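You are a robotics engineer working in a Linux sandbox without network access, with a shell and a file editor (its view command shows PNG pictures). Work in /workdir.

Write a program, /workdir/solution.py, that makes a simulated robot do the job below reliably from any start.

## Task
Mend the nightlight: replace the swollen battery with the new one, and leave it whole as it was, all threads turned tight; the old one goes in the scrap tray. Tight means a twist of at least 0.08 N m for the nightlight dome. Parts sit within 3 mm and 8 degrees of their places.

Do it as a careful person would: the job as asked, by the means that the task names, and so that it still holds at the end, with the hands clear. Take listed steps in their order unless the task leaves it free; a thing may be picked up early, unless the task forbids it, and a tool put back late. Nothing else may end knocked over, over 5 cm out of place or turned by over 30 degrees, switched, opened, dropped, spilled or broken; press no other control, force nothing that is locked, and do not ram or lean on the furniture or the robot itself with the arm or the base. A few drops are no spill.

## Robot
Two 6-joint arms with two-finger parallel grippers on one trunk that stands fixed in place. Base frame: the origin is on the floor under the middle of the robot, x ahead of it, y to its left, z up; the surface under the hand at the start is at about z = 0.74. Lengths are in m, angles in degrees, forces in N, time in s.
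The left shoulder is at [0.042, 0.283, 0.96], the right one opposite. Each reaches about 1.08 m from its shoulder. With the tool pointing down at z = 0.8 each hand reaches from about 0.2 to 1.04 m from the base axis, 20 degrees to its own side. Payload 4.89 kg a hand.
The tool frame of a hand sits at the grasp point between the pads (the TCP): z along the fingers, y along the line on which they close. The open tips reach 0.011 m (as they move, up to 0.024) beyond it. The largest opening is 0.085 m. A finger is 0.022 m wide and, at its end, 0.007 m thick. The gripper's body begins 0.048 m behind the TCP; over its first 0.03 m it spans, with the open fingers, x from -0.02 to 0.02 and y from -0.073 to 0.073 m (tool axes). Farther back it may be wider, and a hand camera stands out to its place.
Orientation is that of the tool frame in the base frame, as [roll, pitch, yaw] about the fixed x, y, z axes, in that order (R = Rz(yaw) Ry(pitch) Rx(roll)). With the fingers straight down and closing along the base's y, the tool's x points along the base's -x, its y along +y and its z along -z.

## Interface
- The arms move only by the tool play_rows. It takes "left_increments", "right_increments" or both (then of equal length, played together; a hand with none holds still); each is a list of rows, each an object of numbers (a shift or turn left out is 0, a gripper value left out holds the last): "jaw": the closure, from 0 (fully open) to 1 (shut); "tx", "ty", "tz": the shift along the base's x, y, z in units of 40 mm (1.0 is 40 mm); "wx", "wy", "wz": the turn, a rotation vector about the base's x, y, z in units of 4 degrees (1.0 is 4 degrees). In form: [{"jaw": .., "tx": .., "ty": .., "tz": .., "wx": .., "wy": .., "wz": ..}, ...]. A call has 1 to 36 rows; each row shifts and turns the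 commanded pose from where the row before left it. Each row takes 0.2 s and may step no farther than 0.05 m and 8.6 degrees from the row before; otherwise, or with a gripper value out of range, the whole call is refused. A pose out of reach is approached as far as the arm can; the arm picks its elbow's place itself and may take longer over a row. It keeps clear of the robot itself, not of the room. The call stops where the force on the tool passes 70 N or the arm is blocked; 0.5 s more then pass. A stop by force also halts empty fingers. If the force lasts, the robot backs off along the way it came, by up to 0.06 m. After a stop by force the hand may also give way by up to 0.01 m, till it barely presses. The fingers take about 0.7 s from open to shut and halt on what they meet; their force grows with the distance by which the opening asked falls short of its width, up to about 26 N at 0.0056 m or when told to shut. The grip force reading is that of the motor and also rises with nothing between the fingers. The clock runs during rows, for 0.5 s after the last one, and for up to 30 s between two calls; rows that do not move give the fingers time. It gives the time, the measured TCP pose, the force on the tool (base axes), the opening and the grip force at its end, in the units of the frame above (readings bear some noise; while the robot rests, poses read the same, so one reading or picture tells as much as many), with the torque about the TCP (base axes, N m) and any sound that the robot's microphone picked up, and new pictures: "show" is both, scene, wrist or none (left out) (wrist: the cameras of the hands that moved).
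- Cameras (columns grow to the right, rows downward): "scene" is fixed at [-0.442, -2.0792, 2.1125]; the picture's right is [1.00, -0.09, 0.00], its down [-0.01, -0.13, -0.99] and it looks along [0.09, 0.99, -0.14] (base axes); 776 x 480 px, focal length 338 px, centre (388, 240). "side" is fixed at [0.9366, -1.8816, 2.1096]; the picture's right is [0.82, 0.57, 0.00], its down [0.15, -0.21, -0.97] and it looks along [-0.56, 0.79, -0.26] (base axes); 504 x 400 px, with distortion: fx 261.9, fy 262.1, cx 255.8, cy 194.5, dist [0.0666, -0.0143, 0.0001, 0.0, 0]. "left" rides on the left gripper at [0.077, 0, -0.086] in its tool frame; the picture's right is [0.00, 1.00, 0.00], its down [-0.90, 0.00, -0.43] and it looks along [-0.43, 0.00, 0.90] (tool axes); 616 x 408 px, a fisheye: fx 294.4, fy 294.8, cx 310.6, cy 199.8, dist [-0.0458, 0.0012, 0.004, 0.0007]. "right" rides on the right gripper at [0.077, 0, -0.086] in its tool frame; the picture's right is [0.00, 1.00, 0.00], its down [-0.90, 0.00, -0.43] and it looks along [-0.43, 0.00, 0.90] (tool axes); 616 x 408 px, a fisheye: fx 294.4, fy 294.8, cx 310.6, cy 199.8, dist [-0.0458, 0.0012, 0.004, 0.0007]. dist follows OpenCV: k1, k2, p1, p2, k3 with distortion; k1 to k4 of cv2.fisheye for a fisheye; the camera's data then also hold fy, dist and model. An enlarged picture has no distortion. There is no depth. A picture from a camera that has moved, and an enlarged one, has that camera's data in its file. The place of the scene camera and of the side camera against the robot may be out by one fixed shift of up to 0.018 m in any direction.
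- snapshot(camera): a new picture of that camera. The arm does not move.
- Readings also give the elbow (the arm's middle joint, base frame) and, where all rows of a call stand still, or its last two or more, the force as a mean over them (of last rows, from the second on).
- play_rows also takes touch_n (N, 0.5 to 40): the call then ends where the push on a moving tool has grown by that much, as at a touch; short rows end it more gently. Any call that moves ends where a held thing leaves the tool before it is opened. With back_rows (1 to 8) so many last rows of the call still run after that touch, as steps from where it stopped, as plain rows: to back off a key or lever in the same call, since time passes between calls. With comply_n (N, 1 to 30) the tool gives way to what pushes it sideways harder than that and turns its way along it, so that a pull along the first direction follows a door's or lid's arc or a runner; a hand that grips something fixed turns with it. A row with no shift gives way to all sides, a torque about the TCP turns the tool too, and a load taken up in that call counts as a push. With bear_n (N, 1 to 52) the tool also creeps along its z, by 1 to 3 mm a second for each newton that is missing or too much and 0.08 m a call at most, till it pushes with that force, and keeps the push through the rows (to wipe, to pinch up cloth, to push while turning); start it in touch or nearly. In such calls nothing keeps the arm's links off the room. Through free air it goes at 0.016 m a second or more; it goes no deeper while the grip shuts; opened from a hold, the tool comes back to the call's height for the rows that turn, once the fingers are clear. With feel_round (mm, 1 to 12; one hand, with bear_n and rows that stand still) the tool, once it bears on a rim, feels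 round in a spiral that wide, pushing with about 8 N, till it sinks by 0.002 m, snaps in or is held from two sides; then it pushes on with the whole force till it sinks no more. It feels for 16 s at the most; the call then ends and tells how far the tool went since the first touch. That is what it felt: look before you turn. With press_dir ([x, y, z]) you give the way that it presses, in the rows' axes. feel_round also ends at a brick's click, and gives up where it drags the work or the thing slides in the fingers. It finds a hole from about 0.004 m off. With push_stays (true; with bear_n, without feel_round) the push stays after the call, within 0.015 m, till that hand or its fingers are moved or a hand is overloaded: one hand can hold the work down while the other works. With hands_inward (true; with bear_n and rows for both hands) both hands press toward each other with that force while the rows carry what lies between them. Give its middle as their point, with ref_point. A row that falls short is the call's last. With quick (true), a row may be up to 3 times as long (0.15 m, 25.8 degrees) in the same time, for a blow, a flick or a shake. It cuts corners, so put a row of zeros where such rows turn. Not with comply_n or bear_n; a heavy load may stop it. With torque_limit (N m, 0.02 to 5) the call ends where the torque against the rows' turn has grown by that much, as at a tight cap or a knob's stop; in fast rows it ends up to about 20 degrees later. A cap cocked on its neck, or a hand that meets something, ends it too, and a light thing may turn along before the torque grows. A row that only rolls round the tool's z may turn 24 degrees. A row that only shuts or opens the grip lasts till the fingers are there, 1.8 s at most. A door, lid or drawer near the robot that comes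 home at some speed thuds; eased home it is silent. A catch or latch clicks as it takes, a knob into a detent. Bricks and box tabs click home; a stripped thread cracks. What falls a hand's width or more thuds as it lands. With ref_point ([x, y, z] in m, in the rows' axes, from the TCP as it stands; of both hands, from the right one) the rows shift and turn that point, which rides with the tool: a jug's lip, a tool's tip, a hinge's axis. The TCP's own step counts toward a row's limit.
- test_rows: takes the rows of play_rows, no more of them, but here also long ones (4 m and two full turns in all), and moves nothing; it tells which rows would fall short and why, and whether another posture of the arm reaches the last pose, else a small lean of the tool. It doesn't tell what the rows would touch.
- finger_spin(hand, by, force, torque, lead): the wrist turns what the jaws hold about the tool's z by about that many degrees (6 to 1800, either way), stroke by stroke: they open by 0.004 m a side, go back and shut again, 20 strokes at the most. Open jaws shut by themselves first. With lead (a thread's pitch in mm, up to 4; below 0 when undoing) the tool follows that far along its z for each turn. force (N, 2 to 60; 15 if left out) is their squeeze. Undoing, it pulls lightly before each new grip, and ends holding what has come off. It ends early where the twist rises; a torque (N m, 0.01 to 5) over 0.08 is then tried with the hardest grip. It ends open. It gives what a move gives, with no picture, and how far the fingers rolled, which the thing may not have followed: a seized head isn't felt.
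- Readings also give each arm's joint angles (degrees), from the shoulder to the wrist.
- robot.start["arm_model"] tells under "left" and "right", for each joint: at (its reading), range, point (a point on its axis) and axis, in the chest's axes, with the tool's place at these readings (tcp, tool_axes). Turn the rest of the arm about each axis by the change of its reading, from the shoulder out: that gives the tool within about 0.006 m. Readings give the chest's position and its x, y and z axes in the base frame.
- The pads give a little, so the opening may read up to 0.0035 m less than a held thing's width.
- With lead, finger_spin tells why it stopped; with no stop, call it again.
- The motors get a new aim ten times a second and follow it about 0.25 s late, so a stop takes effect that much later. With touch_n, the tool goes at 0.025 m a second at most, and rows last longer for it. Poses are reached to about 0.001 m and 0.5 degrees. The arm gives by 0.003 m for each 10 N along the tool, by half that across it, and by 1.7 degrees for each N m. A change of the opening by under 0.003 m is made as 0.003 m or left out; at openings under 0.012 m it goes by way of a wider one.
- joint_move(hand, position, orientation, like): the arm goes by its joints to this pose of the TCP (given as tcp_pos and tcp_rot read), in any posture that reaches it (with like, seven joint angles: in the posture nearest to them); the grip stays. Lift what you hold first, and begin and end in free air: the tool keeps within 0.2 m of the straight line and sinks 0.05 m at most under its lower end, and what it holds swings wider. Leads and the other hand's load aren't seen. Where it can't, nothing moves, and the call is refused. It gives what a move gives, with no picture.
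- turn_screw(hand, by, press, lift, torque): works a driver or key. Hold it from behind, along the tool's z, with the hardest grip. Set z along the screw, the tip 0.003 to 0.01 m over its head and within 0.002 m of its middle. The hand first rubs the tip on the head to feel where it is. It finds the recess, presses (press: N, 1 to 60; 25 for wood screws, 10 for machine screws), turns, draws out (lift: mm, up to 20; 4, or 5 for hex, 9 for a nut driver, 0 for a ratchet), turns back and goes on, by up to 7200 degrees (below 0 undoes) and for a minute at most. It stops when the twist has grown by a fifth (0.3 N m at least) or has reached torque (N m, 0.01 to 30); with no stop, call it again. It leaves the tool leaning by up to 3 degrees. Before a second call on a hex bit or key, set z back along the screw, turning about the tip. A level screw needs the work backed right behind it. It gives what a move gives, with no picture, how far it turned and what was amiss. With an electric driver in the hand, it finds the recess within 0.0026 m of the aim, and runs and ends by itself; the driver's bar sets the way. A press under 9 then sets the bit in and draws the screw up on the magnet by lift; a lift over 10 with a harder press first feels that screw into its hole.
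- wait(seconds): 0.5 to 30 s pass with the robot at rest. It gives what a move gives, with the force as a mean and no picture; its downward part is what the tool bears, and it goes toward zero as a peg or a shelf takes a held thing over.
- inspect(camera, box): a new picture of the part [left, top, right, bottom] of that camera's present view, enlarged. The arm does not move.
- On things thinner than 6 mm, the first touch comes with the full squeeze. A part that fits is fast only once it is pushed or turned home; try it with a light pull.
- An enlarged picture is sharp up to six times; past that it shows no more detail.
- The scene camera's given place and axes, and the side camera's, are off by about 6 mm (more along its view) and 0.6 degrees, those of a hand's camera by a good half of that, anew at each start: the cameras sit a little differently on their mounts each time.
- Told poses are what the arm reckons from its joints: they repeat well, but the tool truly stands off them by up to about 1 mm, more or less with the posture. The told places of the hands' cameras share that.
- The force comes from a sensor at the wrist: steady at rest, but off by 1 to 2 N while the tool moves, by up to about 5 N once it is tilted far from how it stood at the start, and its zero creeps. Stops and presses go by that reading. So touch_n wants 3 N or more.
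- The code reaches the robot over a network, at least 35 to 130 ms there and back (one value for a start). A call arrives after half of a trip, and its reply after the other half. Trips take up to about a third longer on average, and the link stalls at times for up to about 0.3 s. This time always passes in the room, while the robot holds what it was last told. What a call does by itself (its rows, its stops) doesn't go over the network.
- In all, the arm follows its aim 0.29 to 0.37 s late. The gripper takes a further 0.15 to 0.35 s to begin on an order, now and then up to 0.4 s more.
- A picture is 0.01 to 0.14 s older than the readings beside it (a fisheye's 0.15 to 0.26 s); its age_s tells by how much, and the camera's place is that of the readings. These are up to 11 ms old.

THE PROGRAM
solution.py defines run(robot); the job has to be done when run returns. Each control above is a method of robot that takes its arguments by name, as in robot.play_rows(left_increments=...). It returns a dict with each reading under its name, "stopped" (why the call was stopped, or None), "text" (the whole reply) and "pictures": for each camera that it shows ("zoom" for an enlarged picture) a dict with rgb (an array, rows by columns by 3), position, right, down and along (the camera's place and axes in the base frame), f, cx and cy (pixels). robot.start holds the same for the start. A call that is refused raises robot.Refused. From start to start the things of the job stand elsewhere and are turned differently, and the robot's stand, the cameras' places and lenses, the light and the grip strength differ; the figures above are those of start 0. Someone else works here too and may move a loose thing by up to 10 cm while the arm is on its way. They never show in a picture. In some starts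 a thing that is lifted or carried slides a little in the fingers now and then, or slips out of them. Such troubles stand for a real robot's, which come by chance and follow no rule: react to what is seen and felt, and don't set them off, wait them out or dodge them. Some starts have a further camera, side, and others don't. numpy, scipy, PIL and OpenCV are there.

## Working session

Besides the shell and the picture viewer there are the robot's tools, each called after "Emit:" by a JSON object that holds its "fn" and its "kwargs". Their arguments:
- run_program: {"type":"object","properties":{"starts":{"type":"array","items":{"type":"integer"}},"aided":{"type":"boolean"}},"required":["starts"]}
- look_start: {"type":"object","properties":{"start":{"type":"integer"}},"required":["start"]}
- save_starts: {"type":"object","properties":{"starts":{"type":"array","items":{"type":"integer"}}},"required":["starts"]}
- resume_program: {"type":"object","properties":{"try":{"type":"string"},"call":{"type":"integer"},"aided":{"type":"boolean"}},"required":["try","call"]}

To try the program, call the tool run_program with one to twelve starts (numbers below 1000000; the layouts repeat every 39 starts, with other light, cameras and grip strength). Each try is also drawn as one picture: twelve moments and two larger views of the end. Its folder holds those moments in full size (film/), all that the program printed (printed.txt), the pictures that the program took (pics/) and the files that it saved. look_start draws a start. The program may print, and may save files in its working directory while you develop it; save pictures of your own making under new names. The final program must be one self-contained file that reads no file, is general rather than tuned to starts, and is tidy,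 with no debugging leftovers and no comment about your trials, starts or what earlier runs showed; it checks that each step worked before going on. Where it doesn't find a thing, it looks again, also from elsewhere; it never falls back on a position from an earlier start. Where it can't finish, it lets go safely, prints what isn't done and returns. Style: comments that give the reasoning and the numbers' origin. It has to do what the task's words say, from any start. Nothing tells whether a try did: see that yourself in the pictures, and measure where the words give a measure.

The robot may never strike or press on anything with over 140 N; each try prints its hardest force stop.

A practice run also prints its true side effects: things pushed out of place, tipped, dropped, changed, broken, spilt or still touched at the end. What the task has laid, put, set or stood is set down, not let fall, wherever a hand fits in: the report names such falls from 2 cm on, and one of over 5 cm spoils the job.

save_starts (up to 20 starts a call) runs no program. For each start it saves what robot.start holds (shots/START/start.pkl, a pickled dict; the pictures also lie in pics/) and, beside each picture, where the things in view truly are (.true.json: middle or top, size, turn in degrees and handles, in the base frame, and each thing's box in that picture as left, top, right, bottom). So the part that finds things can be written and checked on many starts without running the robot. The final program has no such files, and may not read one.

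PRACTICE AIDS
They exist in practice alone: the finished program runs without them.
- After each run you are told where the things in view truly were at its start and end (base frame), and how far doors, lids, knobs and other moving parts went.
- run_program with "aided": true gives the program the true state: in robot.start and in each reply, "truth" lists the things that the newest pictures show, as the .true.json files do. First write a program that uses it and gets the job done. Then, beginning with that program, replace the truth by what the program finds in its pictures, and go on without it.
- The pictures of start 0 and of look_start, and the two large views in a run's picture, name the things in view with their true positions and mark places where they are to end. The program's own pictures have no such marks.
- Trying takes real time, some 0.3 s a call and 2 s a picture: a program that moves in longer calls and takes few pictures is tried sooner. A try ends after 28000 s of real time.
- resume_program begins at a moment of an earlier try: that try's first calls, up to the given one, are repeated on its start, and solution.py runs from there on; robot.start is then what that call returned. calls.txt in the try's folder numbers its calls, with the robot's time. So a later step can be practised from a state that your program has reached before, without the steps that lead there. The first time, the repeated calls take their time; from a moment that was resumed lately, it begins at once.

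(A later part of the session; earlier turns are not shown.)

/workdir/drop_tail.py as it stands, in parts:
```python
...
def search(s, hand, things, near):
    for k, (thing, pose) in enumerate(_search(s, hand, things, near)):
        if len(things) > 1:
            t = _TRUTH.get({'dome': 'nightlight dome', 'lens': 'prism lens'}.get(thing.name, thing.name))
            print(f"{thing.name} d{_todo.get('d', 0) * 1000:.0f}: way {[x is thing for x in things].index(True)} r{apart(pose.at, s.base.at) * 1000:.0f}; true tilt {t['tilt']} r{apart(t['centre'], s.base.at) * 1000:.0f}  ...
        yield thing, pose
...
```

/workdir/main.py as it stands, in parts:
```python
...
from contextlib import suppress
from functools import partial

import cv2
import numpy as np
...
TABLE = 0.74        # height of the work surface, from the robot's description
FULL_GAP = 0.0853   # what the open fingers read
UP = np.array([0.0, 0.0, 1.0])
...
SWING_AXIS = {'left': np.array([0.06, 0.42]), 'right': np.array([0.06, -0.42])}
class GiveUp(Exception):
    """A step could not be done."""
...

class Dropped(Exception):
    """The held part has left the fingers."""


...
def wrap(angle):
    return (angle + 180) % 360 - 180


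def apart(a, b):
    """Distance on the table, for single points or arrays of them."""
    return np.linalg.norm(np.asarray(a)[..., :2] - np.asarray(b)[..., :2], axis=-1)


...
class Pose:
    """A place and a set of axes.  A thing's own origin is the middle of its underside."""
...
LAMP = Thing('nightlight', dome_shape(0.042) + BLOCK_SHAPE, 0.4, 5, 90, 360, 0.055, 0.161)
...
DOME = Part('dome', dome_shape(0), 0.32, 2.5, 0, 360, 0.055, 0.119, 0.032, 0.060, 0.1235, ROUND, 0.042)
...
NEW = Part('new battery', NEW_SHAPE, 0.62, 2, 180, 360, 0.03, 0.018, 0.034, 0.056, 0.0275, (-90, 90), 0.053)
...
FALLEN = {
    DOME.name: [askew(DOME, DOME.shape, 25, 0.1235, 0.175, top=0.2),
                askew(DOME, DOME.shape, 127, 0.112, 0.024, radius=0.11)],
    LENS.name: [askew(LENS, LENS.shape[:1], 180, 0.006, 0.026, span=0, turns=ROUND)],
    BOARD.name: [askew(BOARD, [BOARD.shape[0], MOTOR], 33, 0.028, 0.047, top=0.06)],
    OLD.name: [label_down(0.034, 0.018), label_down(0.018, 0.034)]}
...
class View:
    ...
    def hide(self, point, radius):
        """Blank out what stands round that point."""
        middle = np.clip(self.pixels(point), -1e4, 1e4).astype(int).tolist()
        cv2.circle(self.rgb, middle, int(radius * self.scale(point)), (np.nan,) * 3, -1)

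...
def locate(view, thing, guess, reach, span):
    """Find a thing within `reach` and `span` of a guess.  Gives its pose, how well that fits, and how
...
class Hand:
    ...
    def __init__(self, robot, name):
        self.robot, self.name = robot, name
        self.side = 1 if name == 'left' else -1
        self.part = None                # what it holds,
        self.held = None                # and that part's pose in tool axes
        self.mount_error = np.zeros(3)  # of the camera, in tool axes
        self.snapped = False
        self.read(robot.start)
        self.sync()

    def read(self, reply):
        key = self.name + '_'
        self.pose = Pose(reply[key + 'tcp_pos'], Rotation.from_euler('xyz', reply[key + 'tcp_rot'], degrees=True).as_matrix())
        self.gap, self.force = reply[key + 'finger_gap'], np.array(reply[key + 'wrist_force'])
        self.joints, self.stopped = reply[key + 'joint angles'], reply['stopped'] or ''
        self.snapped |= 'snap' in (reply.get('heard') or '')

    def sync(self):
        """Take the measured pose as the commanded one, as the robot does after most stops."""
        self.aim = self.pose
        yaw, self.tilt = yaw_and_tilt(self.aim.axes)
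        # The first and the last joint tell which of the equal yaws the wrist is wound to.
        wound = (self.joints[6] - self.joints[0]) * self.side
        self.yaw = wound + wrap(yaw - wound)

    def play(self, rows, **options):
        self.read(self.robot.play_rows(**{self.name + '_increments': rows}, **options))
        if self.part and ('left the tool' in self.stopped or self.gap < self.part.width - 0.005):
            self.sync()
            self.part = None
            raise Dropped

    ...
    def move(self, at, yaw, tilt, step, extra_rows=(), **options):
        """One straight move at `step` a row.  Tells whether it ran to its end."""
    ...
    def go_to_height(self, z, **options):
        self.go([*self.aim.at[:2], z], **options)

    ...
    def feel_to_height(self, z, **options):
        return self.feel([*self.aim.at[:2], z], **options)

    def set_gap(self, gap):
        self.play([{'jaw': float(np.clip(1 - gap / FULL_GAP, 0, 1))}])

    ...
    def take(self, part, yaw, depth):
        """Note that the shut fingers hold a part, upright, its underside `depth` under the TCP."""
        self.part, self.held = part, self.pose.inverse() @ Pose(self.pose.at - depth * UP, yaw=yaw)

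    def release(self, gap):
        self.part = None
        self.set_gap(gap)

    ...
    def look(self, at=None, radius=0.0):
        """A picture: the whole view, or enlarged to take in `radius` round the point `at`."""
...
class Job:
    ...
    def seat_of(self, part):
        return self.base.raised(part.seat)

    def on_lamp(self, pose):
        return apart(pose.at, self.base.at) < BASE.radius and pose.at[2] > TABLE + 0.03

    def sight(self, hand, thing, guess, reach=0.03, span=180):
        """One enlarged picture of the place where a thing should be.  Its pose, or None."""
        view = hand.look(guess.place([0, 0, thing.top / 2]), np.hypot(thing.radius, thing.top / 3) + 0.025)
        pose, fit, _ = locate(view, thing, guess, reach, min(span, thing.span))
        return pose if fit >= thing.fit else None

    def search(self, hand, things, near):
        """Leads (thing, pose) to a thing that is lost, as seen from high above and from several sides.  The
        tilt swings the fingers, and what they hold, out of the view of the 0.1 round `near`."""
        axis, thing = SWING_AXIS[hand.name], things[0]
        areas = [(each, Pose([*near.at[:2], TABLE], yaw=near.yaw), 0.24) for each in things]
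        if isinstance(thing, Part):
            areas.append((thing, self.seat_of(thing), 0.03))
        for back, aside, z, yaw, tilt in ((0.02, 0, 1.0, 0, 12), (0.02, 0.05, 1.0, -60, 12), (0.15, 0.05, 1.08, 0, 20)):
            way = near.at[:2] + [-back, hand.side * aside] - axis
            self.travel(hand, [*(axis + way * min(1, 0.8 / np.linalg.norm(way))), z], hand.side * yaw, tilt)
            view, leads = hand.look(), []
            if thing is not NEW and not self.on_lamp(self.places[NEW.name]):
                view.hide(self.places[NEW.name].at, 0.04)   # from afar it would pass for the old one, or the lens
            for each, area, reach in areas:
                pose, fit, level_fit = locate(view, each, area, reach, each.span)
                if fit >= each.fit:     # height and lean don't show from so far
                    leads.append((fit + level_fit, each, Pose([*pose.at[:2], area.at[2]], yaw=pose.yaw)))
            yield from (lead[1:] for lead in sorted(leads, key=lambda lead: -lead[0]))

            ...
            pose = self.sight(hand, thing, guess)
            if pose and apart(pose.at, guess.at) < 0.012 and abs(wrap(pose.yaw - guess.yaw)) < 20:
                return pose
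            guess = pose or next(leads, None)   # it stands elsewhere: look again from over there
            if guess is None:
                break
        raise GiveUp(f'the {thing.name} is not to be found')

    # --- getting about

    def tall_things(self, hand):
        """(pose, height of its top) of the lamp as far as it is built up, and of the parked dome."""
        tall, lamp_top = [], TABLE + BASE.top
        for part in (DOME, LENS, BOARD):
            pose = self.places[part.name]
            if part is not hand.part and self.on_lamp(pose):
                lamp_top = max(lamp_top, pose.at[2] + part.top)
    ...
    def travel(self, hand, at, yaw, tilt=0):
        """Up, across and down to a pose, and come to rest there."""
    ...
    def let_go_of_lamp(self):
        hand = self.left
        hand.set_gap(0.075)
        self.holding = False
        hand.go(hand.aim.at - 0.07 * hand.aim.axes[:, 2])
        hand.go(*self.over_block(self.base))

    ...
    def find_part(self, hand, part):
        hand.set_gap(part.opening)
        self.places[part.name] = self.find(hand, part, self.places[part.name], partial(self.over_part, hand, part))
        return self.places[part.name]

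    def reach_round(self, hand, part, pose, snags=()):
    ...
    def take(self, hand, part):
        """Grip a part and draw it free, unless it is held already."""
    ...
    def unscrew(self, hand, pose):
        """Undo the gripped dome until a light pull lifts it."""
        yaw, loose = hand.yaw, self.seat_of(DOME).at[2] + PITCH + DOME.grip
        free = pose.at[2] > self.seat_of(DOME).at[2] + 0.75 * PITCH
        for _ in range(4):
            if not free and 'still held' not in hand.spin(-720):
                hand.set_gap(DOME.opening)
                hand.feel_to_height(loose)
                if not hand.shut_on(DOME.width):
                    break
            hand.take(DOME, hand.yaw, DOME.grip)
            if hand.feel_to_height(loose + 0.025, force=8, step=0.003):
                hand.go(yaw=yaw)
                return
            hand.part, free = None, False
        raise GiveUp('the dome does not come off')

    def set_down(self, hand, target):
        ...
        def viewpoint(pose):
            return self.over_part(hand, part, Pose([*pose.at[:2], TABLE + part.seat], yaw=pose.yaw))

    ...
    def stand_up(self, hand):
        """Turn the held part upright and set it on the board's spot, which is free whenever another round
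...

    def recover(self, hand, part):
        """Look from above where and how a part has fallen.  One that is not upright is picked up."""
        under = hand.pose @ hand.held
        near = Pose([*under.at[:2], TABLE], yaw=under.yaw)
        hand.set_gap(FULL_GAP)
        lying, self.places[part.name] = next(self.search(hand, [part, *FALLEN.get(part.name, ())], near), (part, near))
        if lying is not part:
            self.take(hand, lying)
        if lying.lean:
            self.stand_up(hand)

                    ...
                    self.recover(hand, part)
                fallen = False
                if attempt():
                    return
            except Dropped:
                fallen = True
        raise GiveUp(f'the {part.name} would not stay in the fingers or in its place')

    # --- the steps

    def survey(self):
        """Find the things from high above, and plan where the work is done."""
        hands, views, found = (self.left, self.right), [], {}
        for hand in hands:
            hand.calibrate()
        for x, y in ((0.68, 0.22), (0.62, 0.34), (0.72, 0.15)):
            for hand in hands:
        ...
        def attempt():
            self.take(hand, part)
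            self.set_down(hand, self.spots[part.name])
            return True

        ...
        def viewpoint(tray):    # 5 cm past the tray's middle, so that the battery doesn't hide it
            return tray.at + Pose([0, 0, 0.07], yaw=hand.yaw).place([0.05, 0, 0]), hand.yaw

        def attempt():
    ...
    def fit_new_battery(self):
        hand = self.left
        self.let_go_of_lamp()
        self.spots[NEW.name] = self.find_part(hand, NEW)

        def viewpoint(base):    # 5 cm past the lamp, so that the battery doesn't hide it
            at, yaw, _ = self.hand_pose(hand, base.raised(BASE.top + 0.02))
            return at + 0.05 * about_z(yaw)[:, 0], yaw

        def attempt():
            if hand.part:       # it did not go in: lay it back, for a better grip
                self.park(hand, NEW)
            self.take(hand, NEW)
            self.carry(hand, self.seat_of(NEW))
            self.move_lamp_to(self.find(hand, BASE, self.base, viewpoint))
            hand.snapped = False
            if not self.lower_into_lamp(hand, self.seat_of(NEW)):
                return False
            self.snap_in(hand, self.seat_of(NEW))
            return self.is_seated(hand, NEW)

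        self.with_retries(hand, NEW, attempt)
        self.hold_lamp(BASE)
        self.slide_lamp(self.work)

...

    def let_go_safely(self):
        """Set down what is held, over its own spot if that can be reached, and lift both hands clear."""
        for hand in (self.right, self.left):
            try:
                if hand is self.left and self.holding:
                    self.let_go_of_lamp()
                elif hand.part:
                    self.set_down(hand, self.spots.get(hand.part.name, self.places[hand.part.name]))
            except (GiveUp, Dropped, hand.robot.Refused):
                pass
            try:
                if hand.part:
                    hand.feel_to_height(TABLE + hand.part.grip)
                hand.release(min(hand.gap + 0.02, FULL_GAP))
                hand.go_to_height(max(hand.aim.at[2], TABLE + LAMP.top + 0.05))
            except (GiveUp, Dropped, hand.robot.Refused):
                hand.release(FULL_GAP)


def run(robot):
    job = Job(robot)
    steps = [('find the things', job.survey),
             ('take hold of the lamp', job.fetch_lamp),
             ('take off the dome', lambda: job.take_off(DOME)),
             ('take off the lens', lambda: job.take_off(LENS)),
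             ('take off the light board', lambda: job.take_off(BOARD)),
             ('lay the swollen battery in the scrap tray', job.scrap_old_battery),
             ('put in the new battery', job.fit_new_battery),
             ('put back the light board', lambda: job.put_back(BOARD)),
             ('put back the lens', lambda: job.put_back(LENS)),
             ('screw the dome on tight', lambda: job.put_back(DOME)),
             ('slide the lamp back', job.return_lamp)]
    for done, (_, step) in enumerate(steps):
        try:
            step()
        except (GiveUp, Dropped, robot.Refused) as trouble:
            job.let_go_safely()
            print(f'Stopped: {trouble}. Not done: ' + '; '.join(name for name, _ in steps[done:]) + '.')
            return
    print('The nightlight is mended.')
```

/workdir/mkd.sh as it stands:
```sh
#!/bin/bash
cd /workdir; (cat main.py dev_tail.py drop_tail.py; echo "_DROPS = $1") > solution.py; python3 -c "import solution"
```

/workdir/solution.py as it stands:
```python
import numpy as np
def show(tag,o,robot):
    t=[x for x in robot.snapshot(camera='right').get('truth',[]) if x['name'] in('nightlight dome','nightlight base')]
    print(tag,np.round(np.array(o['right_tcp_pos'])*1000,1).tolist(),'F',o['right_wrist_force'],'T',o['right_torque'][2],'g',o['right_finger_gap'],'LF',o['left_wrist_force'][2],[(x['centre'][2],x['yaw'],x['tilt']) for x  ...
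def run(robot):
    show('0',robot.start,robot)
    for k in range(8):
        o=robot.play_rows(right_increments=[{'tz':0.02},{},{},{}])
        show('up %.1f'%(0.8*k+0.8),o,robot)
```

```bash
cd /workdir; cp main.py main_v4a.py; python3 - <<'E'
s=open('main.py').read()
def rep(a,b,n=1):
    global s
    assert s.count(a)==n,(a,s.count(a))
    s=s.replace(a,b)
rep('''class Dropped(Exception):
    """The held part has left the fingers."""
''','''class Lost(GiveUp):
    """A part has left the fingers, or is not where it was left.  `near` is where it last was."""

    def __init__(self, part, near):
        super().__init__(f'the {part.name} is lost')
        self.near = near
''')
rep('''            self.sync()
            self.part = None
            raise Dropped
''','''            self.sync()
            part, self.part = self.part, None
            raise Lost(part, self.pose @ self.held)
''')
a=s.index("    def search(self"); b=s.index("    # --- getting about")
s=s[:a]+'''    def close_up(self, hand, thing, guess, viewpoint):
        """A thing's pose as seen from the hand pose that `viewpoint` gives for it, or None."""
        for _ in range(3):
            with suppress(OutOfReach):      # the guess may be wrong, and that shows from nearly there too
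                self.travel(hand, *viewpoint(guess))
            pose = self.sight(hand, thing, guess)
            if not pose or (apart(pose.at, guess.at) < 0.012 and abs(wrap(pose.yaw - guess.yaw)) < 20):
                return pose
            guess = pose    # it stands elsewhere: look again from over there
        return None

    def search(self, hand, things, near):
        """Leads (thing, pose) to what is lost, as seen from high above: from three sides, then farther out
        toward the hand's own side.  The tilt swings the fingers, and what they hold, out of the view."""
        axis, thing = SWING_AXIS[hand.name], things[0]
        for back, aside, z, yaw, tilt in ((0.02, 0, 1.0, 0, 12), (0.02, 0.05, 1.0, -60, 12),
                                          (0.15, 0, 1.08, 0, 20), (0.08, 0.3, 1.08, 0, 12)):
            middle = near.at[:2] + [0, hand.side * aside]
            way = middle - [back, 0] - axis
            self.travel(hand, [*(axis + way * min(1, 0.8 / np.linalg.norm(way))), z], hand.side * yaw, tilt)
            view, leads = hand.look(), []
            if thing is not NEW and not self.on_lamp(self.places[NEW.name]):
                view.hide(self.places[NEW.name].at, 0.04)   # from afar it would pass for the old one, or the lens
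            areas = [(each, Pose([*middle, TABLE], yaw=near.yaw), 0.24) for each in things]
            if isinstance(thing, Part):
                areas.append((thing, self.seat_of(thing), 0.03))
            for each, area, reach in areas:
                pose, fit, level_fit = locate(view, each, area, reach, each.span)
                if fit >= each.fit:     # height and lean don't show from so far
                    leads.append((fit + level_fit, each, Pose([*pose.at[:2], area.at[2]], yaw=pose.yaw)))
            yield from (lead[1:] for lead in sorted(leads, key=lambda lead: -lead[0]))

    def find(self, hand, thing, guess, viewpoint):
        """A close-up of a thing where it should be, or else wherever a search leads."""
        for _, lead in chain([(thing, guess)], self.search(hand, [thing], guess)):
            pose = self.close_up(hand, thing, lead, viewpoint)
            if pose:
                return pose
        raise GiveUp(f'the {thing.name} is not to be found')

'''+s[b:]
rep('''from functools import partial
''','''from functools import partial
from itertools import chain
''')
rep('''        self.places[part.name] = self.find(hand, part, self.places[part.name], partial(self.over_part, hand, part))
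        return self.places[part.name]
''','''        pose = self.close_up(hand, part, self.places[part.name], partial(self.over_part, hand, part))
        if not pose:
            raise Lost(part, self.places[part.name])
        self.places[part.name] = pose
        return pose
''')
rep('''            hand.take(DOME, hand.yaw, DOME.grip)
''','''            hand.take(DOME, hand.yaw, DOME.grip)
            # The thread's start lets go only under a steady pull.  By the arm's give, 2.5 mm make 8 N at most.
            hand.move(hand.aim.at + 0.0025 * UP, hand.yaw, hand.tilt, 0.001, [{}] * 5)
''')
a=s.index("    def recover(self"); b=s.index("    # --- the steps")
s=s[:a]+'''    def recover(self, hand, part, near):
        """Find out where and how a lost part lies.  One that is not upright is picked up."""
        hand.set_gap(FULL_GAP)
        for lying, lead in self.search(hand, [part, *FALLEN.get(part.name, ())], near):
            self.places[part.name] = lead
            with suppress(Lost):    # the lead was false, or the part has moved on
                if lying is part:
                    self.find_part(hand, part)
                else:
                    self.take(hand, lying)
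                if lying.lean:
                    self.stand_up(hand)
                return
        raise GiveUp(f'the {part.name} is not to be found')

    def with_retries(self, hand, part, attempt):
        """Repeat `attempt` until it tells of success, seeking the part anew whenever it is lost."""
        for _ in range(8):
            try:
                if attempt():
                    return
            except Lost as lost:
                self.recover(hand, part, lost.near)
        raise GiveUp(f'the {part.name} would not stay in the fingers or in its place')

'''+s[b:]
rep('''        self.spots[NEW.name] = self.find_part(hand, NEW)
''','')
rep('''            self.take(hand, NEW)
''','''            self.take(hand, NEW)
            self.spots.setdefault(NEW.name, self.places[NEW.name])
''')
a=s.index("    def let_go_safely(self"); b=s.index("def run(robot)")
s=s[:a]+'''    def let_go_safely(self):
        """Set down what is held, over its own spot if that can be reached, and lift both hands clear."""
        for hand in (self.right, self.left):
            with suppress(GiveUp, hand.robot.Refused):
                if hand is self.left and self.holding:
                    self.let_go_of_lamp()
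                elif hand.part:
                    self.set_down(hand, self.spots.get(hand.part.name, self.places[hand.part.name]))
            with suppress(GiveUp, hand.robot.Refused):
                if hand.part:
                    hand.feel_to_height(TABLE + hand.part.grip)
            with suppress(GiveUp, hand.robot.Refused):
                hand.release(min(hand.gap + 0.02, FULL_GAP))
                hand.go_to_height(max(hand.aim.at[2], TABLE + LAMP.top + 0.05))


'''+s[b:]
rep("except (GiveUp, Dropped, robot.Refused)","except (GiveUp, robot.Refused)")
open('main.py','w').write(s)
d=open('drop_tail.py').read()
d=d.replace("raise Dropped","raise Lost(part, hand.pose @ hand.held)")
d=d.replace("        if len(things) > 1:","        if len(things) > 1 and _TRUTH:")
open('drop_tail.py','w').write(d)
E
grep -n "Dropped" *.py | grep -v main_v | grep -v solution; cat inj_tail.py; ./mkd.sh "{'dome': (0.0,0.04), 'lens': (0.018,0.04), 'light board': (0.02,0.03), 'swollen battery': (0.02,0.05)}"
```

```text
inj_tail.py:34:        hand.release(part.opening); raise Dropped


# ===== fault injection =====
_INJ = {}
def _shift(pose, rng):
    a = rng.uniform(0, 2 * np.pi); d = rng.uniform(0.05, 0.1)
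    return Pose(pose.at + [d * np.cos(a), d * np.sin(a), 0], yaw=pose.yaw + rng.uniform(-15, 15))
def _once(key):
    if key in _INJ['todo']: _INJ['todo'].remove(key); _say('   INJECT', key); return True
_survey, _hold, _find_part, _carry, _reach, _snap, _lower = Job.survey, Job.hold_lamp, Job.find_part, Job.carry, Job.reach_round, Job.snap_in, Job.lower_into_lamp
def survey(s):
    rng = _INJ['rng'] = np.random.default_rng(int(abs(s.left.pose.at[0] * 1e4 + s.right.pose.at[1] * 1e7)))
    _INJ['todo'] = [k for k in _MENU if rng.random() < _P]; print('inject', _INJ['todo'])
    _survey(s)
    if _once('tray'): s.tray = _shift(s.tray, rng)
    if _once('new'): s.places[NEW.name] = _shift(s.places[NEW.name], rng)
def hold_lamp(s, thing):
    if _once('lamp ' + thing.name): s.move_lamp_to(_shift(s.base, _INJ['rng']))
    _hold(s, thing)
def find_part(s, hand, part):
    if part is BOARD and not s.on_lamp(s.places[part.name]) and _once('board'): s.places[part.name] = _shift(s.places[part.name], _INJ['rng'])
    return _find_part(s, hand, part)
def carry(s, hand, target):
    part = hand.part; up = s.on_lamp(target)
    if part is NEW and _once('lamp battery'):
        s.move_lamp_to(_shift(s.base, _INJ['rng'])); target = s.seat_of(NEW)
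    if apart(hand.aim.at, target.at) > 0.17 and _once(f"drop {part.name} {'in' if up else 'out'}"):
        way = (target.at - hand.aim.at); way /= np.linalg.norm(way[:2])
        mid = hand.aim.at + 0.03 * way if up else target.at - 0.03 * way
        _carry(s, hand, Pose([*mid[:2], TABLE], target.axes))
        hand.play([{'jaw': 0.0, 'tx': way[0] / 4, 'ty': way[1] / 4}] * 3 + [{'jaw': 1.0}])
        hand.play([{'jaw': 1.0}])
    if apart(hand.aim.at, s.base.at) < 0.01 and not up and _once(f"drop {part.name} lamp"):
        hand.release(part.opening); raise Dropped
    _carry(s, hand, target)
def reach_round(s, hand, part, pose, snags=()):
    if not s.on_lamp(pose) and _once('snag ' + part.name): return False
    return _reach(s, hand, part, pose, snags)
def snap_in(s, hand, target):
    if _once('deaf ' + hand.part.name):
        part = hand.part; hand.bear(8); hand.release(part.opening); hand.part = part; b = hand.bear; n = [0]
        def bear(f, **o):
            n[0] += 1
            if n[0] > 1: b(f, **o)
        hand.bear = bear
        try: return _snap(s, hand, target)
        finally: del hand.bear
    _snap(s, hand, target)
Job.survey, Job.hold_lamp, Job.find_part, Job.carry, Job.reach_round, Job.snap_in = survey, hold_lamp, find_part, carry, reach_round, snap_in
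_MENU = ['tray', 'new', 'lamp nightlight', 'lamp lamp base', 'lamp battery', 'board', 'snag lens', 'snag light board', 'snag dome', 'deaf new battery', 'deaf light board',
         'drop dome out', 'drop lens out', 'drop swollen battery out', 'drop light board in', 'drop new battery in', 'drop light board lamp', 'drop lens lamp', 'drop swollen battery lamp']
_P = 0.4
_MENU += ['lamp battery', 'drop lens lamp', 'drop lens in', 'drop dome in', 'drop dome lamp']
```

Emit:
{"fn": "run_program", "kwargs": {"starts": [4,5,1,6,7,8,9,10], "aided": true}}

```text
start 4: the program ran to its end; ended at 397 s after 217 calls; force stops 0; side effects: none; picture: runs/032_start4/film.png
truly, at the start (base frame, m): nightlight base middle [0.722, 0.014, 0.782], turned -116.0 degrees; prism lens middle [0.732, 0.009, 0.851], turned -116.0 degrees; new battery middle [0.827, 0.363, 0.753], turned -119.0 degrees; light board middle [0.732, 0.009, 0.83], turned -116.0 degrees; nightlight dome middle [0.732, 0.009, 0.842], turned -116.0 degrees; lamp scrap top [0.787, -0.234, 0.744], turned -114.0 degrees; scrap tray middle [0.787, -0.234, 0.746], turned -114.0 degrees
truly, at the end (base frame, m): nightlight base middle [0.697, 0.044, 0.782], turned -100.0 degrees; prism lens middle [0.645, -0.289, 0.756], turned -130.0 degrees; new battery middle [0.827, 0.363, 0.753], turned -119.0 degrees; light board middle [0.659, -0.164, 0.754], turned -99.0 degrees; nightlight dome middle [0.649, -0.471, 0.799], turned -15.0 degrees; swollen battery middle [0.789, -0.235, 0.753], turned -79.0 degrees; lamp scrap top [0.787, -0.234, 0.744], turned -114.0 degrees; scrap tray middle [0.787, -0.234, 0.746], turned -114.0 degrees; spares tray middle [0.827, 0.363, 0.746],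 turned -119.0 degrees
truly, parts that move: mailer front wall turns from 90 (shut) to 0 (open) degrees: 0 at the start, 0 to 0 on the way, 0 at the end; mailer right front ear turns from 90 (shut) to 0 (open) degrees: -0 at the start, -0 to -0 on the way, -0 at the end
dome d8: way 1 r62; true tilt 26 r32 z0.857
lens d30: way 0 r218; true tilt 0 r215 z0.756
light board d28: way 0 r31; true tilt 16 r25 z0.837
swollen battery d21: way 0 r29; true tilt 24 r26 z0.807
Stopped: ENOUGH. Not done: put in the new battery; put back the light board; put back the lens; screw the dome on tight; slide the lamp back.
calls 217 t 396.9

start 5: the program ran to its end; ended at 435 s after 230 calls; force stops 0; side effects: none; picture: runs/032_start5/film.png
truly, at the start (base frame, m): nightlight base middle [0.802, 0.095, 0.782], turned -85.0 degrees; prism lens middle [0.813, 0.096, 0.851], turned -85.0 degrees; new battery middle [0.741, 0.299, 0.753], turned -94.0 degrees; light board middle [0.813, 0.096, 0.83], turned -85.0 degrees; nightlight dome middle [0.813, 0.096, 0.842], turned -85.0 degrees; lamp scrap top [0.832, -0.323, 0.744], turned -117.0 degrees; spares tray middle [0.741, 0.299, 0.746], turned -94.0 degrees; scrap tray middle [0.832, -0.323, 0.746], turned -117.0 degrees
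truly, at the end (base frame, m): nightlight base middle [0.696, 0.043, 0.782], turned -100.0 degrees; prism lens middle [0.819, -0.14, 0.756], turned -70.0 degrees; new battery middle [0.741, 0.299, 0.753], turned -94.0 degrees; light board middle [0.701, -0.171, 0.754], turned -97.0 degrees; nightlight dome middle [0.65, -0.34, 0.799], turned -9.0 degrees; swollen battery middle [0.834, -0.324, 0.753], turned 140.0 degrees; lamp scrap top [0.833, -0.324, 0.744], turned -117.0 degrees; spares tray middle [0.741, 0.299, 0.746], turned -94.0 degrees; scrap tray middle [0.833, -0.324, 0.746], turned -117.0 degrees
dome d35: way 1 r60; true tilt 26 r32 z0.857
lens d31: way 0 r379; true tilt 14 r375 z0.766
light board d21: way 0 r97; true tilt 0 r98 z0.754
swollen battery d21: way 0 r27; true tilt 30 r30 z0.808
swollen battery d21: way 1 r123; true tilt 180 r123 z0.749
Stopped: ENOUGH. Not done: put in the new battery; put back the light board; put back the lens; screw the dome on tight; slide the lamp back.
calls 230 t 435.3

start 1: the program ran to its end; ended at 377 s after 191 calls; force stops 0; side effects: none; picture: runs/032_start1/film.png
truly, at the start (base frame, m): nightlight base middle [0.801, 0.105, 0.782], turned -127.0 degrees; prism lens middle [0.809, 0.099, 0.851], turned -127.0 degrees; new battery middle [0.822, 0.272, 0.753], turned -85.0 degrees; light board middle [0.809, 0.099, 0.83], turned -127.0 degrees; nightlight dome middle [0.809, 0.099, 0.842], turned -127.0 degrees; lamp scrap top [0.8, -0.322, 0.744], turned -114.0 degrees; spares tray middle [0.822, 0.272, 0.746], turned -85.0 degrees
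truly, at the end (base frame, m): nightlight base middle [0.697, 0.042, 0.782], turned -100.0 degrees; prism lens middle [0.819, -0.139, 0.756], turned -100.0 degrees; new battery middle [0.822, 0.272, 0.753], turned -85.0 degrees; light board middle [0.659, -0.164, 0.754], turned -100.0 degrees; nightlight dome middle [0.654, -0.424, 0.799], turned -109.0 degrees; swollen battery middle [0.8, -0.323, 0.761], turned 112.0 degrees; lamp scrap top [0.8, -0.322, 0.744], turned -114.0 degrees; scrap tray middle [0.8, -0.322, 0.746], turned -114.0 degrees; spares tray middle [0.822, 0.272, 0.746], turned -85.0 degrees
dome d3: way 0 r1; true tilt 0 r2 z0.846
lens d31: way 0 r228; true tilt 0 r229 z0.756
light board d21: way 0 r27; true tilt 15 r23 z0.836
swollen battery d49: way 2 r168; true tilt 90 r168 z0.757
Stopped: ENOUGH. Not done: put in the new battery; put back the light board; put back the lens; screw the dome on tight; slide the lamp back.
calls 191 t 376.9

start 6: the program ran to its end; ended at 386 s after 206 calls; force stops 0; side effects: none; picture: runs/032_start6/film.png
truly, at the start (base frame, m): nightlight base middle [0.726, 0.078, 0.782], turned -121.0 degrees; prism lens middle [0.736, 0.073, 0.851], turned -121.0 degrees; new battery middle [0.729, 0.373, 0.753], turned -62.0 degrees; light board middle [0.736, 0.073, 0.83], turned -121.0 degrees; nightlight dome middle [0.736, 0.073, 0.842], turned -121.0 degrees; lamp scrap top [0.786, -0.245, 0.744], turned -80.0 degrees; spares tray middle [0.729, 0.373, 0.746], turned -62.0 degrees; scrap tray middle [0.786, -0.245, 0.746], turned -80.0 degrees
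truly, at the end (base frame, m): nightlight base middle [0.696, 0.043, 0.782], turned -100.0 degrees; prism lens middle [0.645, -0.29, 0.756], turned -100.0 degrees; new battery middle [0.729, 0.373, 0.753], turned -62.0 degrees; light board middle [0.66, -0.165, 0.754], turned -101.0 degrees; nightlight dome middle [0.66, -0.471, 0.799], turned 162.0 degrees; swollen battery middle [0.788, -0.244, 0.753], turned 150.0 degrees; lamp scrap top [0.786, -0.245, 0.744], turned -80.0 degrees; scrap tray middle [0.786, -0.245, 0.746], turned -80.0 degrees; spares tray middle [0.729, 0.373, 0.746], turned -62.0 degrees
dome d20: way 1 r60; true tilt 25 r33 z0.857
lens d37: way 0 r217; true tilt 0 r216 z0.756
light board d24: way 0 r30; true tilt 16 r25 z0.837
swollen battery d33: way 1 r102; true tilt 180 r101 z0.749
Stopped: ENOUGH. Not done: put in the new battery; put back the light board; put back the lens; screw the dome on tight; slide the lamp back.
calls 206 t 386.4

start 7: the program ran to its end; ended at 422 s after 222 calls; force stops 0; side effects: none; picture: runs/032_start7/film.png
truly, at the start (base frame, m): nightlight base middle [0.775, 0.194, 0.782], turned -140.0 degrees; prism lens middle [0.782, 0.185, 0.851], turned -140.0 degrees; new battery middle [0.817, 0.388, 0.753], turned -88.0 degrees; light board middle [0.782, 0.185, 0.83], turned -140.0 degrees; nightlight dome middle [0.782, 0.185, 0.842], turned -140.0 degrees; lamp scrap top [0.879, -0.24, 0.744], turned -83.0 degrees; spares tray middle [0.817, 0.388, 0.746], turned -88.0 degrees; scrap tray middle [0.879, -0.24, 0.746], turned -83.0 degrees
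truly, at the end (base frame, m): nightlight base middle [0.746, 0.044, 0.782], turned -100.0 degrees; prism lens middle [0.695, -0.275, 0.756], turned 50.0 degrees; new battery middle [0.817, 0.388, 0.753], turned -88.0 degrees; light board middle [0.76, -0.17, 0.754], turned -100.0 degrees; nightlight dome middle [0.761, -0.441, 0.799], turned 179.0 degrees; swollen battery middle [0.881, -0.238, 0.753], turned -38.0 degrees; lamp scrap top [0.879, -0.24, 0.744], turned -83.0 degrees; scrap tray middle [0.879, -0.24, 0.746], turned -83.0 degrees; spares tray middle [0.817, 0.388, 0.746], turned -88.0 degrees
dome d15: way 1 r60; true tilt 26 r32 z0.857
lens d28: way 1 r122; true tilt 180 r119 z0.756
light board d23: way 0 r97; true tilt 0 r97 z0.754
swollen battery d42: way 1 r158; true tilt 0 r155 z0.749
Stopped: ENOUGH. Not done: put in the new battery; put back the light board; put back the lens; screw the dome on tight; slide the lamp back.
calls 222 t 422.1

start 8: the program ran to its end; ended at 372 s after 205 calls; force stops 0; side effects: none; picture: runs/032_start8/film.png
truly, at the start (base frame, m): nightlight base middle [0.702, -0.05, 0.782], turned -72.0 degrees; prism lens middle [0.712, -0.047, 0.851], turned -72.0 degrees; new battery middle [0.73, 0.297, 0.753], turned -121.0 degrees; light board middle [0.712, -0.047, 0.83], turned -72.0 degrees; nightlight dome middle [0.712, -0.047, 0.842], turned -72.0 degrees; lamp scrap top [0.817, -0.325, 0.744], turned -107.0 degrees; scrap tray middle [0.817, -0.325, 0.746], turned -107.0 degrees; spares tray middle [0.73, 0.297, 0.746], turned -121.0 degrees
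truly, at the end (base frame, m): nightlight base middle [0.698, 0.043, 0.782], turned -100.0 degrees; prism lens middle [0.819, -0.14, 0.756], turned -10.0 degrees; new battery middle [0.73, 0.297, 0.753], turned -121.0 degrees; light board middle [0.688, -0.17, 0.754], turned -100.0 degrees; nightlight dome middle [0.648, -0.384, 0.799], turned 169.0 degrees; swollen battery middle [0.817, -0.325, 0.753], turned 172.0 degrees; lamp scrap top [0.817, -0.325, 0.744], turned -107.0 degrees; scrap tray middle [0.817, -0.325, 0.746], turned -107.0 degrees; spares tray middle [0.73, 0.297, 0.746], turned -121.0 degrees
dome d36: way 1 r59; true tilt 25 r32 z0.857
lens d37: way 0 r239; true tilt 0 r241 z0.756
light board d24: way 0 r29; true tilt 16 r25 z0.836
swollen battery d33: way 1 r126; true tilt 180 r125 z0.749
Stopped: ENOUGH. Not done: put in the new battery; put back the light board; put back the lens; screw the dome on tight; slide the lamp back.
calls 205 t 371.6

start 9: the program ran to its end; ended at 428 s after 210 calls; force stops 0; side effects: none; picture: runs/032_start9/film.png
truly, at the start (base frame, m): nightlight base middle [0.698, -0.081, 0.782], turned -133.0 degrees; prism lens middle [0.706, -0.089, 0.851], turned -133.0 degrees; new battery middle [0.732, 0.34, 0.753], turned -62.0 degrees; light board middle [0.706, -0.089, 0.83], turned -133.0 degrees; nightlight dome middle [0.706, -0.089, 0.842], turned -133.0 degrees; lamp scrap top [0.82, -0.273, 0.744], turned -86.0 degrees; spares tray middle [0.732, 0.34, 0.746], turned -62.0 degrees; scrap tray middle [0.82, -0.273, 0.746], turned -86.0 degrees
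truly, at the end (base frame, m): nightlight base middle [0.697, 0.042, 0.782], turned -100.0 degrees; prism lens middle [0.82, -0.139, 0.756], turned -100.0 degrees; new battery middle [0.732, 0.34, 0.753], turned -62.0 degrees; light board middle [0.701, -0.17, 0.754], turned -100.0 degrees; nightlight dome middle [0.649, -0.34, 0.799], turned -9.0 degrees; swollen battery middle [0.82, -0.274, 0.761], turned 79.0 degrees; lamp scrap top [0.82, -0.273, 0.744], turned -86.0 degrees; scrap tray middle [0.82, -0.273, 0.746], turned -86.0 degrees; spares tray middle [0.732, 0.34, 0.746], turned -62.0 degrees
dome d22: way 1 r60; true tilt 25 r33 z0.857
lens d18: way 0 r259; true tilt 0 r262 z0.756
light board d29: way 0 r99; true tilt 0 r101 z0.754
swollen battery d45: way 2 r144; true tilt 90 r145 z0.757
Stopped: ENOUGH. Not done: put in the new battery; put back the light board; put back the lens; screw the dome on tight; slide the lamp back.
calls 210 t 428.1

start 10: the program ran to its end; ended at 389 s after 204 calls; force stops 0; side effects: none; picture: runs/032_start10/film.png
truly, at the start (base frame, m): nightlight base middle [0.687, -0.051, 0.782], turned -90.0 degrees; prism lens middle [0.698, -0.051, 0.851], turned -90.0 degrees; new battery middle [0.802, 0.275, 0.753], turned -61.0 degrees; light board middle [0.698, -0.051, 0.83], turned -90.0 degrees; nightlight dome middle [0.698, -0.051, 0.842], turned -90.0 degrees; lamp scrap top [0.792, -0.356, 0.744], turned -64.0 degrees; spares tray middle [0.802, 0.275, 0.746], turned -61.0 degrees; scrap tray middle [0.792, -0.356, 0.746], turned -64.0 degrees
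truly, at the end (base frame, m): nightlight base middle [0.696, 0.042, 0.782], turned -100.0 degrees; prism lens middle [0.819, -0.14, 0.756], turned -129.0 degrees; new battery middle [0.802, 0.275, 0.753], turned -61.0 degrees; light board middle [0.661, -0.165, 0.754], turned -100.0 degrees; nightlight dome middle [0.649, -0.469, 0.799], turned 175.0 degrees; swollen battery middle [0.793, -0.357, 0.753], turned 154.0 degrees; lamp scrap top [0.792, -0.356, 0.744], turned -64.0 degrees; scrap tray middle [0.792, -0.356, 0.746], turned -64.0 degrees; spares tray middle [0.802, 0.275, 0.746], turned -61.0 degrees
dome d27: way 1 r61; true tilt 25 r33 z0.857
lens d29: way 0 r228; true tilt 0 r227 z0.756
light board d25: way 0 r29; true tilt 15 r24 z0.836
swollen battery d44: way 1 r145; true tilt 180 r136 z0.749
Stopped: ENOUGH. Not done: put in the new battery; put back the light board; put back the lens; screw the dome on tight; slide the lamp back.
calls 204 t 389.1
```

```bash
cd /workdir; cp main.py main_v4.py; ./mkd.sh "{'dome': (0.038,0.062)}"; cat >> solution.py <<'E'
_take_off = Job.take_off
def take_off(s, part):
    if part is not DOME: raise GiveUp('ENOUGH')
    _take_off(s, part)
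Job.take_off = take_off
E
python3 -c "import solution"
```

```text
(no output)
```

Emit:
{"fn": "run_program", "kwargs": {"starts": [11,12,13,14,15,16], "aided": true}}

```text
start 11: the program ran to its end; ended at 208 s after 83 calls; force stops 0; side effects: none; picture: runs/033_start11/film.png
truly, at the start (base frame, m): nightlight base middle [0.801, 0.063, 0.782], turned -141.0 degrees; prism lens middle [0.808, 0.055, 0.851], turned -141.0 degrees; new battery middle [0.763, 0.383, 0.753], turned -79.0 degrees; light board middle [0.808, 0.055, 0.83], turned -141.0 degrees; nightlight dome middle [0.808, 0.055, 0.842], turned -141.0 degrees; lamp scrap top [0.873, -0.239, 0.744], turned -99.0 degrees; spares tray middle [0.763, 0.383, 0.746], turned -79.0 degrees; nightlight leaflet middle [1.052, 0.2, 0.873], turned -97.0 degrees
truly, at the end (base frame, m): nightlight base middle [0.742, 0.042, 0.782], turned -100.0 degrees; prism lens middle [0.752, 0.04, 0.851], turned -103.0 degrees; new battery middle [0.763, 0.383, 0.753], turned -79.0 degrees; light board middle [0.752, 0.041, 0.83], turned -100.0 degrees; nightlight dome middle [0.75, -0.45, 0.799], turned 77.0 degrees; lamp scrap top [0.873, -0.239, 0.744], turned -99.0 degrees; scrap tray middle [0.873, -0.239, 0.746], turned -99.0 degrees; spares tray middle [0.763, 0.383, 0.746], turned -79.0 degrees; nightlight leaflet middle [1.052, 0.2, 0.873], turned -97.0 degrees
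dome d43: way 0 r1; true tilt 0 r421 z0.799
dome d43: way 0 r4; true tilt 0 r421 z0.799
dome d43: way 0 r422; true tilt 0 r421 z0.799
Stopped: ENOUGH. Not done: take off the lens; take off the light board; lay the swollen battery in the scrap tray; put in the new battery; put back the light board; put back the lens; screw the dome on tight; slide the lamp back.
calls 83 t 208.3

start 12: the program ran to its end; ended at 171 s after 60 calls; force stops 0; side effects: none; picture: runs/033_start12/film.png
truly, at the start (base frame, m): nightlight base middle [0.841, -0.116, 0.782], turned -75.0 degrees; prism lens middle [0.852, -0.113, 0.851], turned -75.0 degrees; new battery middle [0.73, 0.249, 0.753], turned -95.0 degrees; light board middle [0.852, -0.113, 0.83], turned -75.0 degrees; nightlight dome middle [0.852, -0.113, 0.842], turned -75.0 degrees; lamp scrap top [0.799, -0.393, 0.744], turned -63.0 degrees; spares tray middle [0.73, 0.249, 0.746], turned -95.0 degrees
truly, at the end (base frame, m): nightlight base middle [0.698, 0.042, 0.782], turned -100.0 degrees; prism lens middle [0.708, 0.039, 0.851], turned -100.0 degrees; new battery middle [0.73, 0.249, 0.753], turned -95.0 degrees; light board middle [0.708, 0.04, 0.83], turned -100.0 degrees; nightlight dome middle [0.644, -0.161, 0.787], turned 95.0 degrees; lamp scrap top [0.799, -0.393, 0.744], turned -63.0 degrees; spares tray middle [0.73, 0.249, 0.746], turned -95.0 degrees; scrap tray middle [0.799, -0.393, 0.746], turned -63.0 degrees
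dome d46: way 0 r3; true tilt 127 r212 z0.787
Stopped: the dome is not to be found. Not done: take off the dome; take off the lens; take off the light board; lay the swollen battery in the scrap tray; put in the new battery; put back the light board; put back the lens; screw the dome on tight; slide the lamp back.
calls 60 t 170.6

start 13: the program ran to its end; ended at 168 s after 73 calls; force stops 0; side effects: none; picture: runs/033_start13/film.png
truly, at the start (base frame, m): nightlight base middle [0.85, 0.063, 0.782], turned -92.0 degrees; prism lens middle [0.861, 0.062, 0.851], turned -92.0 degrees; new battery middle [0.822, 0.292, 0.753], turned -105.0 degrees; light board middle [0.861, 0.062, 0.83], turned -92.0 degrees; nightlight dome middle [0.861, 0.062, 0.842], turned -92.0 degrees; lamp scrap top [0.809, -0.357, 0.744], turned -92.0 degrees; scrap tray middle [0.809, -0.357, 0.746], turned -92.0 degrees
truly, at the end (base frame, m): nightlight base middle [0.697, 0.042, 0.782], turned -100.0 degrees; prism lens middle [0.708, 0.04, 0.851], turned -101.0 degrees; new battery middle [0.822, 0.292, 0.753], turned -105.0 degrees; light board middle [0.708, 0.04, 0.83], turned -100.0 degrees; nightlight dome middle [0.65, -0.435, 0.799], turned 84.0 degrees; swollen battery middle [0.708, 0.04, 0.802], turned -100.0 degrees; lamp scrap top [0.809, -0.357, 0.744], turned -92.0 degrees; scrap tray middle [0.809, -0.357, 0.746], turned -92.0 degrees; spares tray middle [0.822, 0.292, 0.746], turned -105.0 degrees
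dome d41: way 0 r1; true tilt 0 r2 z0.846
Stopped: ENOUGH. Not done: take off the lens; take off the light board; lay the swollen battery in the scrap tray; put in the new battery; put back the light board; put back the lens; screw the dome on tight; slide the lamp back.
calls 73 t 167.8

start 14: the program ran to its end; ended at 203 s after 75 calls; force stops 0; side effects: none; picture: runs/033_start14/film.png
truly, at the start (base frame, m): nightlight base middle [0.751, 0.11, 0.782], turned -102.0 degrees; prism lens middle [0.762, 0.108, 0.851], turned -102.0 degrees; new battery middle [0.736, 0.35, 0.753], turned -98.0 degrees; light board middle [0.762, 0.108, 0.83], turned -102.0 degrees; nightlight dome middle [0.762, 0.108, 0.842], turned -102.0 degrees; lamp scrap top [0.792, -0.29, 0.744], turned -100.0 degrees; spares tray middle [0.736, 0.35, 0.746], turned -98.0 degrees; scrap tray middle [0.792, -0.29, 0.746], turned -100.0 degrees
truly, at the end (base frame, m): nightlight base middle [0.698, 0.043, 0.782], turned -100.0 degrees; prism lens middle [0.708, 0.041, 0.851], turned -100.0 degrees; new battery middle [0.736, 0.35, 0.753], turned -98.0 degrees; light board middle [0.708, 0.041, 0.83], turned -100.0 degrees; nightlight dome middle [0.685, -0.273, 0.787], turned -99.0 degrees; lamp scrap top [0.792, -0.29, 0.744], turned -100.0 degrees; scrap tray middle [0.792, -0.29, 0.746], turned -100.0 degrees; spares tray middle [0.736, 0.35, 0.746], turned -98.0 degrees; nightlight leaflet middle [1.009, 0.196, 0.873], turned -81.0 degrees
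truly, parts that move: mailer front wall turns from 90 (shut) to 0 (open) degrees: 0 at the start, 0 to 0 on the way, 0 at the end
dome d56: way 2 r265; true tilt 127 r314 z0.787
dome d56: way 0 r6; true tilt 127 r314 z0.787
dome d56: way 0 r7; true tilt 127 r314 z0.787
dome d56: way 2 r268; true tilt 127 r314 z0.787
Stopped: the dome is not to be found. Not done: take off the dome; take off the lens; take off the light board; lay the swollen battery in the scrap tray; put in the new battery; put back the light board; put back the lens; screw the dome on tight; slide the lamp back.
calls 75 t 203.4

start 15: the program ran to its end; ended at 206 s after 72 calls; force stops 0; side effects: none; picture: runs/033_start15/film.png
truly, at the start (base frame, m): nightlight base middle [0.7, -0.041, 0.782], turned -46.0 degrees; prism lens middle [0.708, -0.034, 0.851], turned -46.0 degrees; new battery middle [0.808, 0.261, 0.753], turned -112.0 degrees; light board middle [0.708, -0.034, 0.83], turned -46.0 degrees; nightlight dome middle [0.708, -0.034, 0.842], turned -46.0 degrees; lamp scrap top [0.801, -0.321, 0.744], turned -96.0 degrees; spares tray middle [0.808, 0.261, 0.746], turned -112.0 degrees; scrap tray middle [0.801, -0.321, 0.746], turned -96.0 degrees
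truly, at the end (base frame, m): nightlight base middle [0.698, 0.041, 0.782], turned -100.0 degrees; prism lens middle [0.709, 0.04, 0.851], turned -100.0 degrees; new battery middle [0.808, 0.261, 0.753], turned -112.0 degrees; light board middle [0.709, 0.04, 0.83], turned -100.0 degrees; nightlight dome middle [0.639, -0.526, 0.787], turned -129.0 degrees; lamp scrap top [0.801, -0.321, 0.744], turned -96.0 degrees; scrap tray middle [0.801, -0.321, 0.746], turned -96.0 degrees; spares tray middle [0.808, 0.261, 0.746], turned -112.0 degrees
dome d55: way 0 r4; true tilt 127 r570 z0.787
dome d55: way 0 r5; true tilt 127 r570 z0.787
dome d55: way 2 r515; true tilt 127 r570 z0.787
dome d55: way 0 r548; true tilt 127 r570 z0.787
Stopped: the dome is not to be found. Not done: take off the dome; take off the lens; take off the light board; lay the swollen battery in the scrap tray; put in the new battery; put back the light board; put back the lens; screw the dome on tight; slide the lamp back.
calls 72 t 205.9

start 16: the program ran to its end; ended at 225 s after 97 calls; force stops 0; side effects: none; picture: runs/033_start16/film.png
truly, at the start (base frame, m): nightlight base middle [0.846, -0.087, 0.782], turned -85.0 degrees; prism lens middle [0.857, -0.086, 0.851], turned -85.0 degrees; new battery middle [0.728, 0.261, 0.753], turned -102.0 degrees; light board middle [0.857, -0.086, 0.83], turned -85.0 degrees; nightlight dome middle [0.857, -0.086, 0.842], turned -85.0 degrees; lamp scrap top [0.787, -0.33, 0.744], turned -102.0 degrees; spares tray middle [0.728, 0.261, 0.746], turned -102.0 degrees; scrap tray middle [0.787, -0.33, 0.746], turned -102.0 degrees
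truly, at the end (base frame, m): nightlight base middle [0.697, 0.041, 0.782], turned -100.0 degrees; prism lens middle [0.708, 0.039, 0.851], turned -102.0 degrees; new battery middle [0.728, 0.261, 0.753], turned -102.0 degrees; light board middle [0.708, 0.039, 0.83], turned -100.0 degrees; nightlight dome middle [0.65, -0.445, 0.799], turned 14.0 degrees; swollen battery middle [0.708, 0.039, 0.802], turned -100.0 degrees; lamp scrap top [0.787, -0.33, 0.744], turned -102.0 degrees; scrap tray middle [0.787, -0.33, 0.746], turned -102.0 degrees; spares tray middle [0.728, 0.261, 0.746], turned -102.0 degrees
dome d43: way 1 r69; true tilt 41 r51 z0.863
Stopped: ENOUGH. Not done: take off the lens; take off the light board; lay the swollen battery in the scrap tray; put in the new battery; put back the light board; put back the lens; screw the dome on tight; slide the lamp back.
calls 97 t 225.3
```

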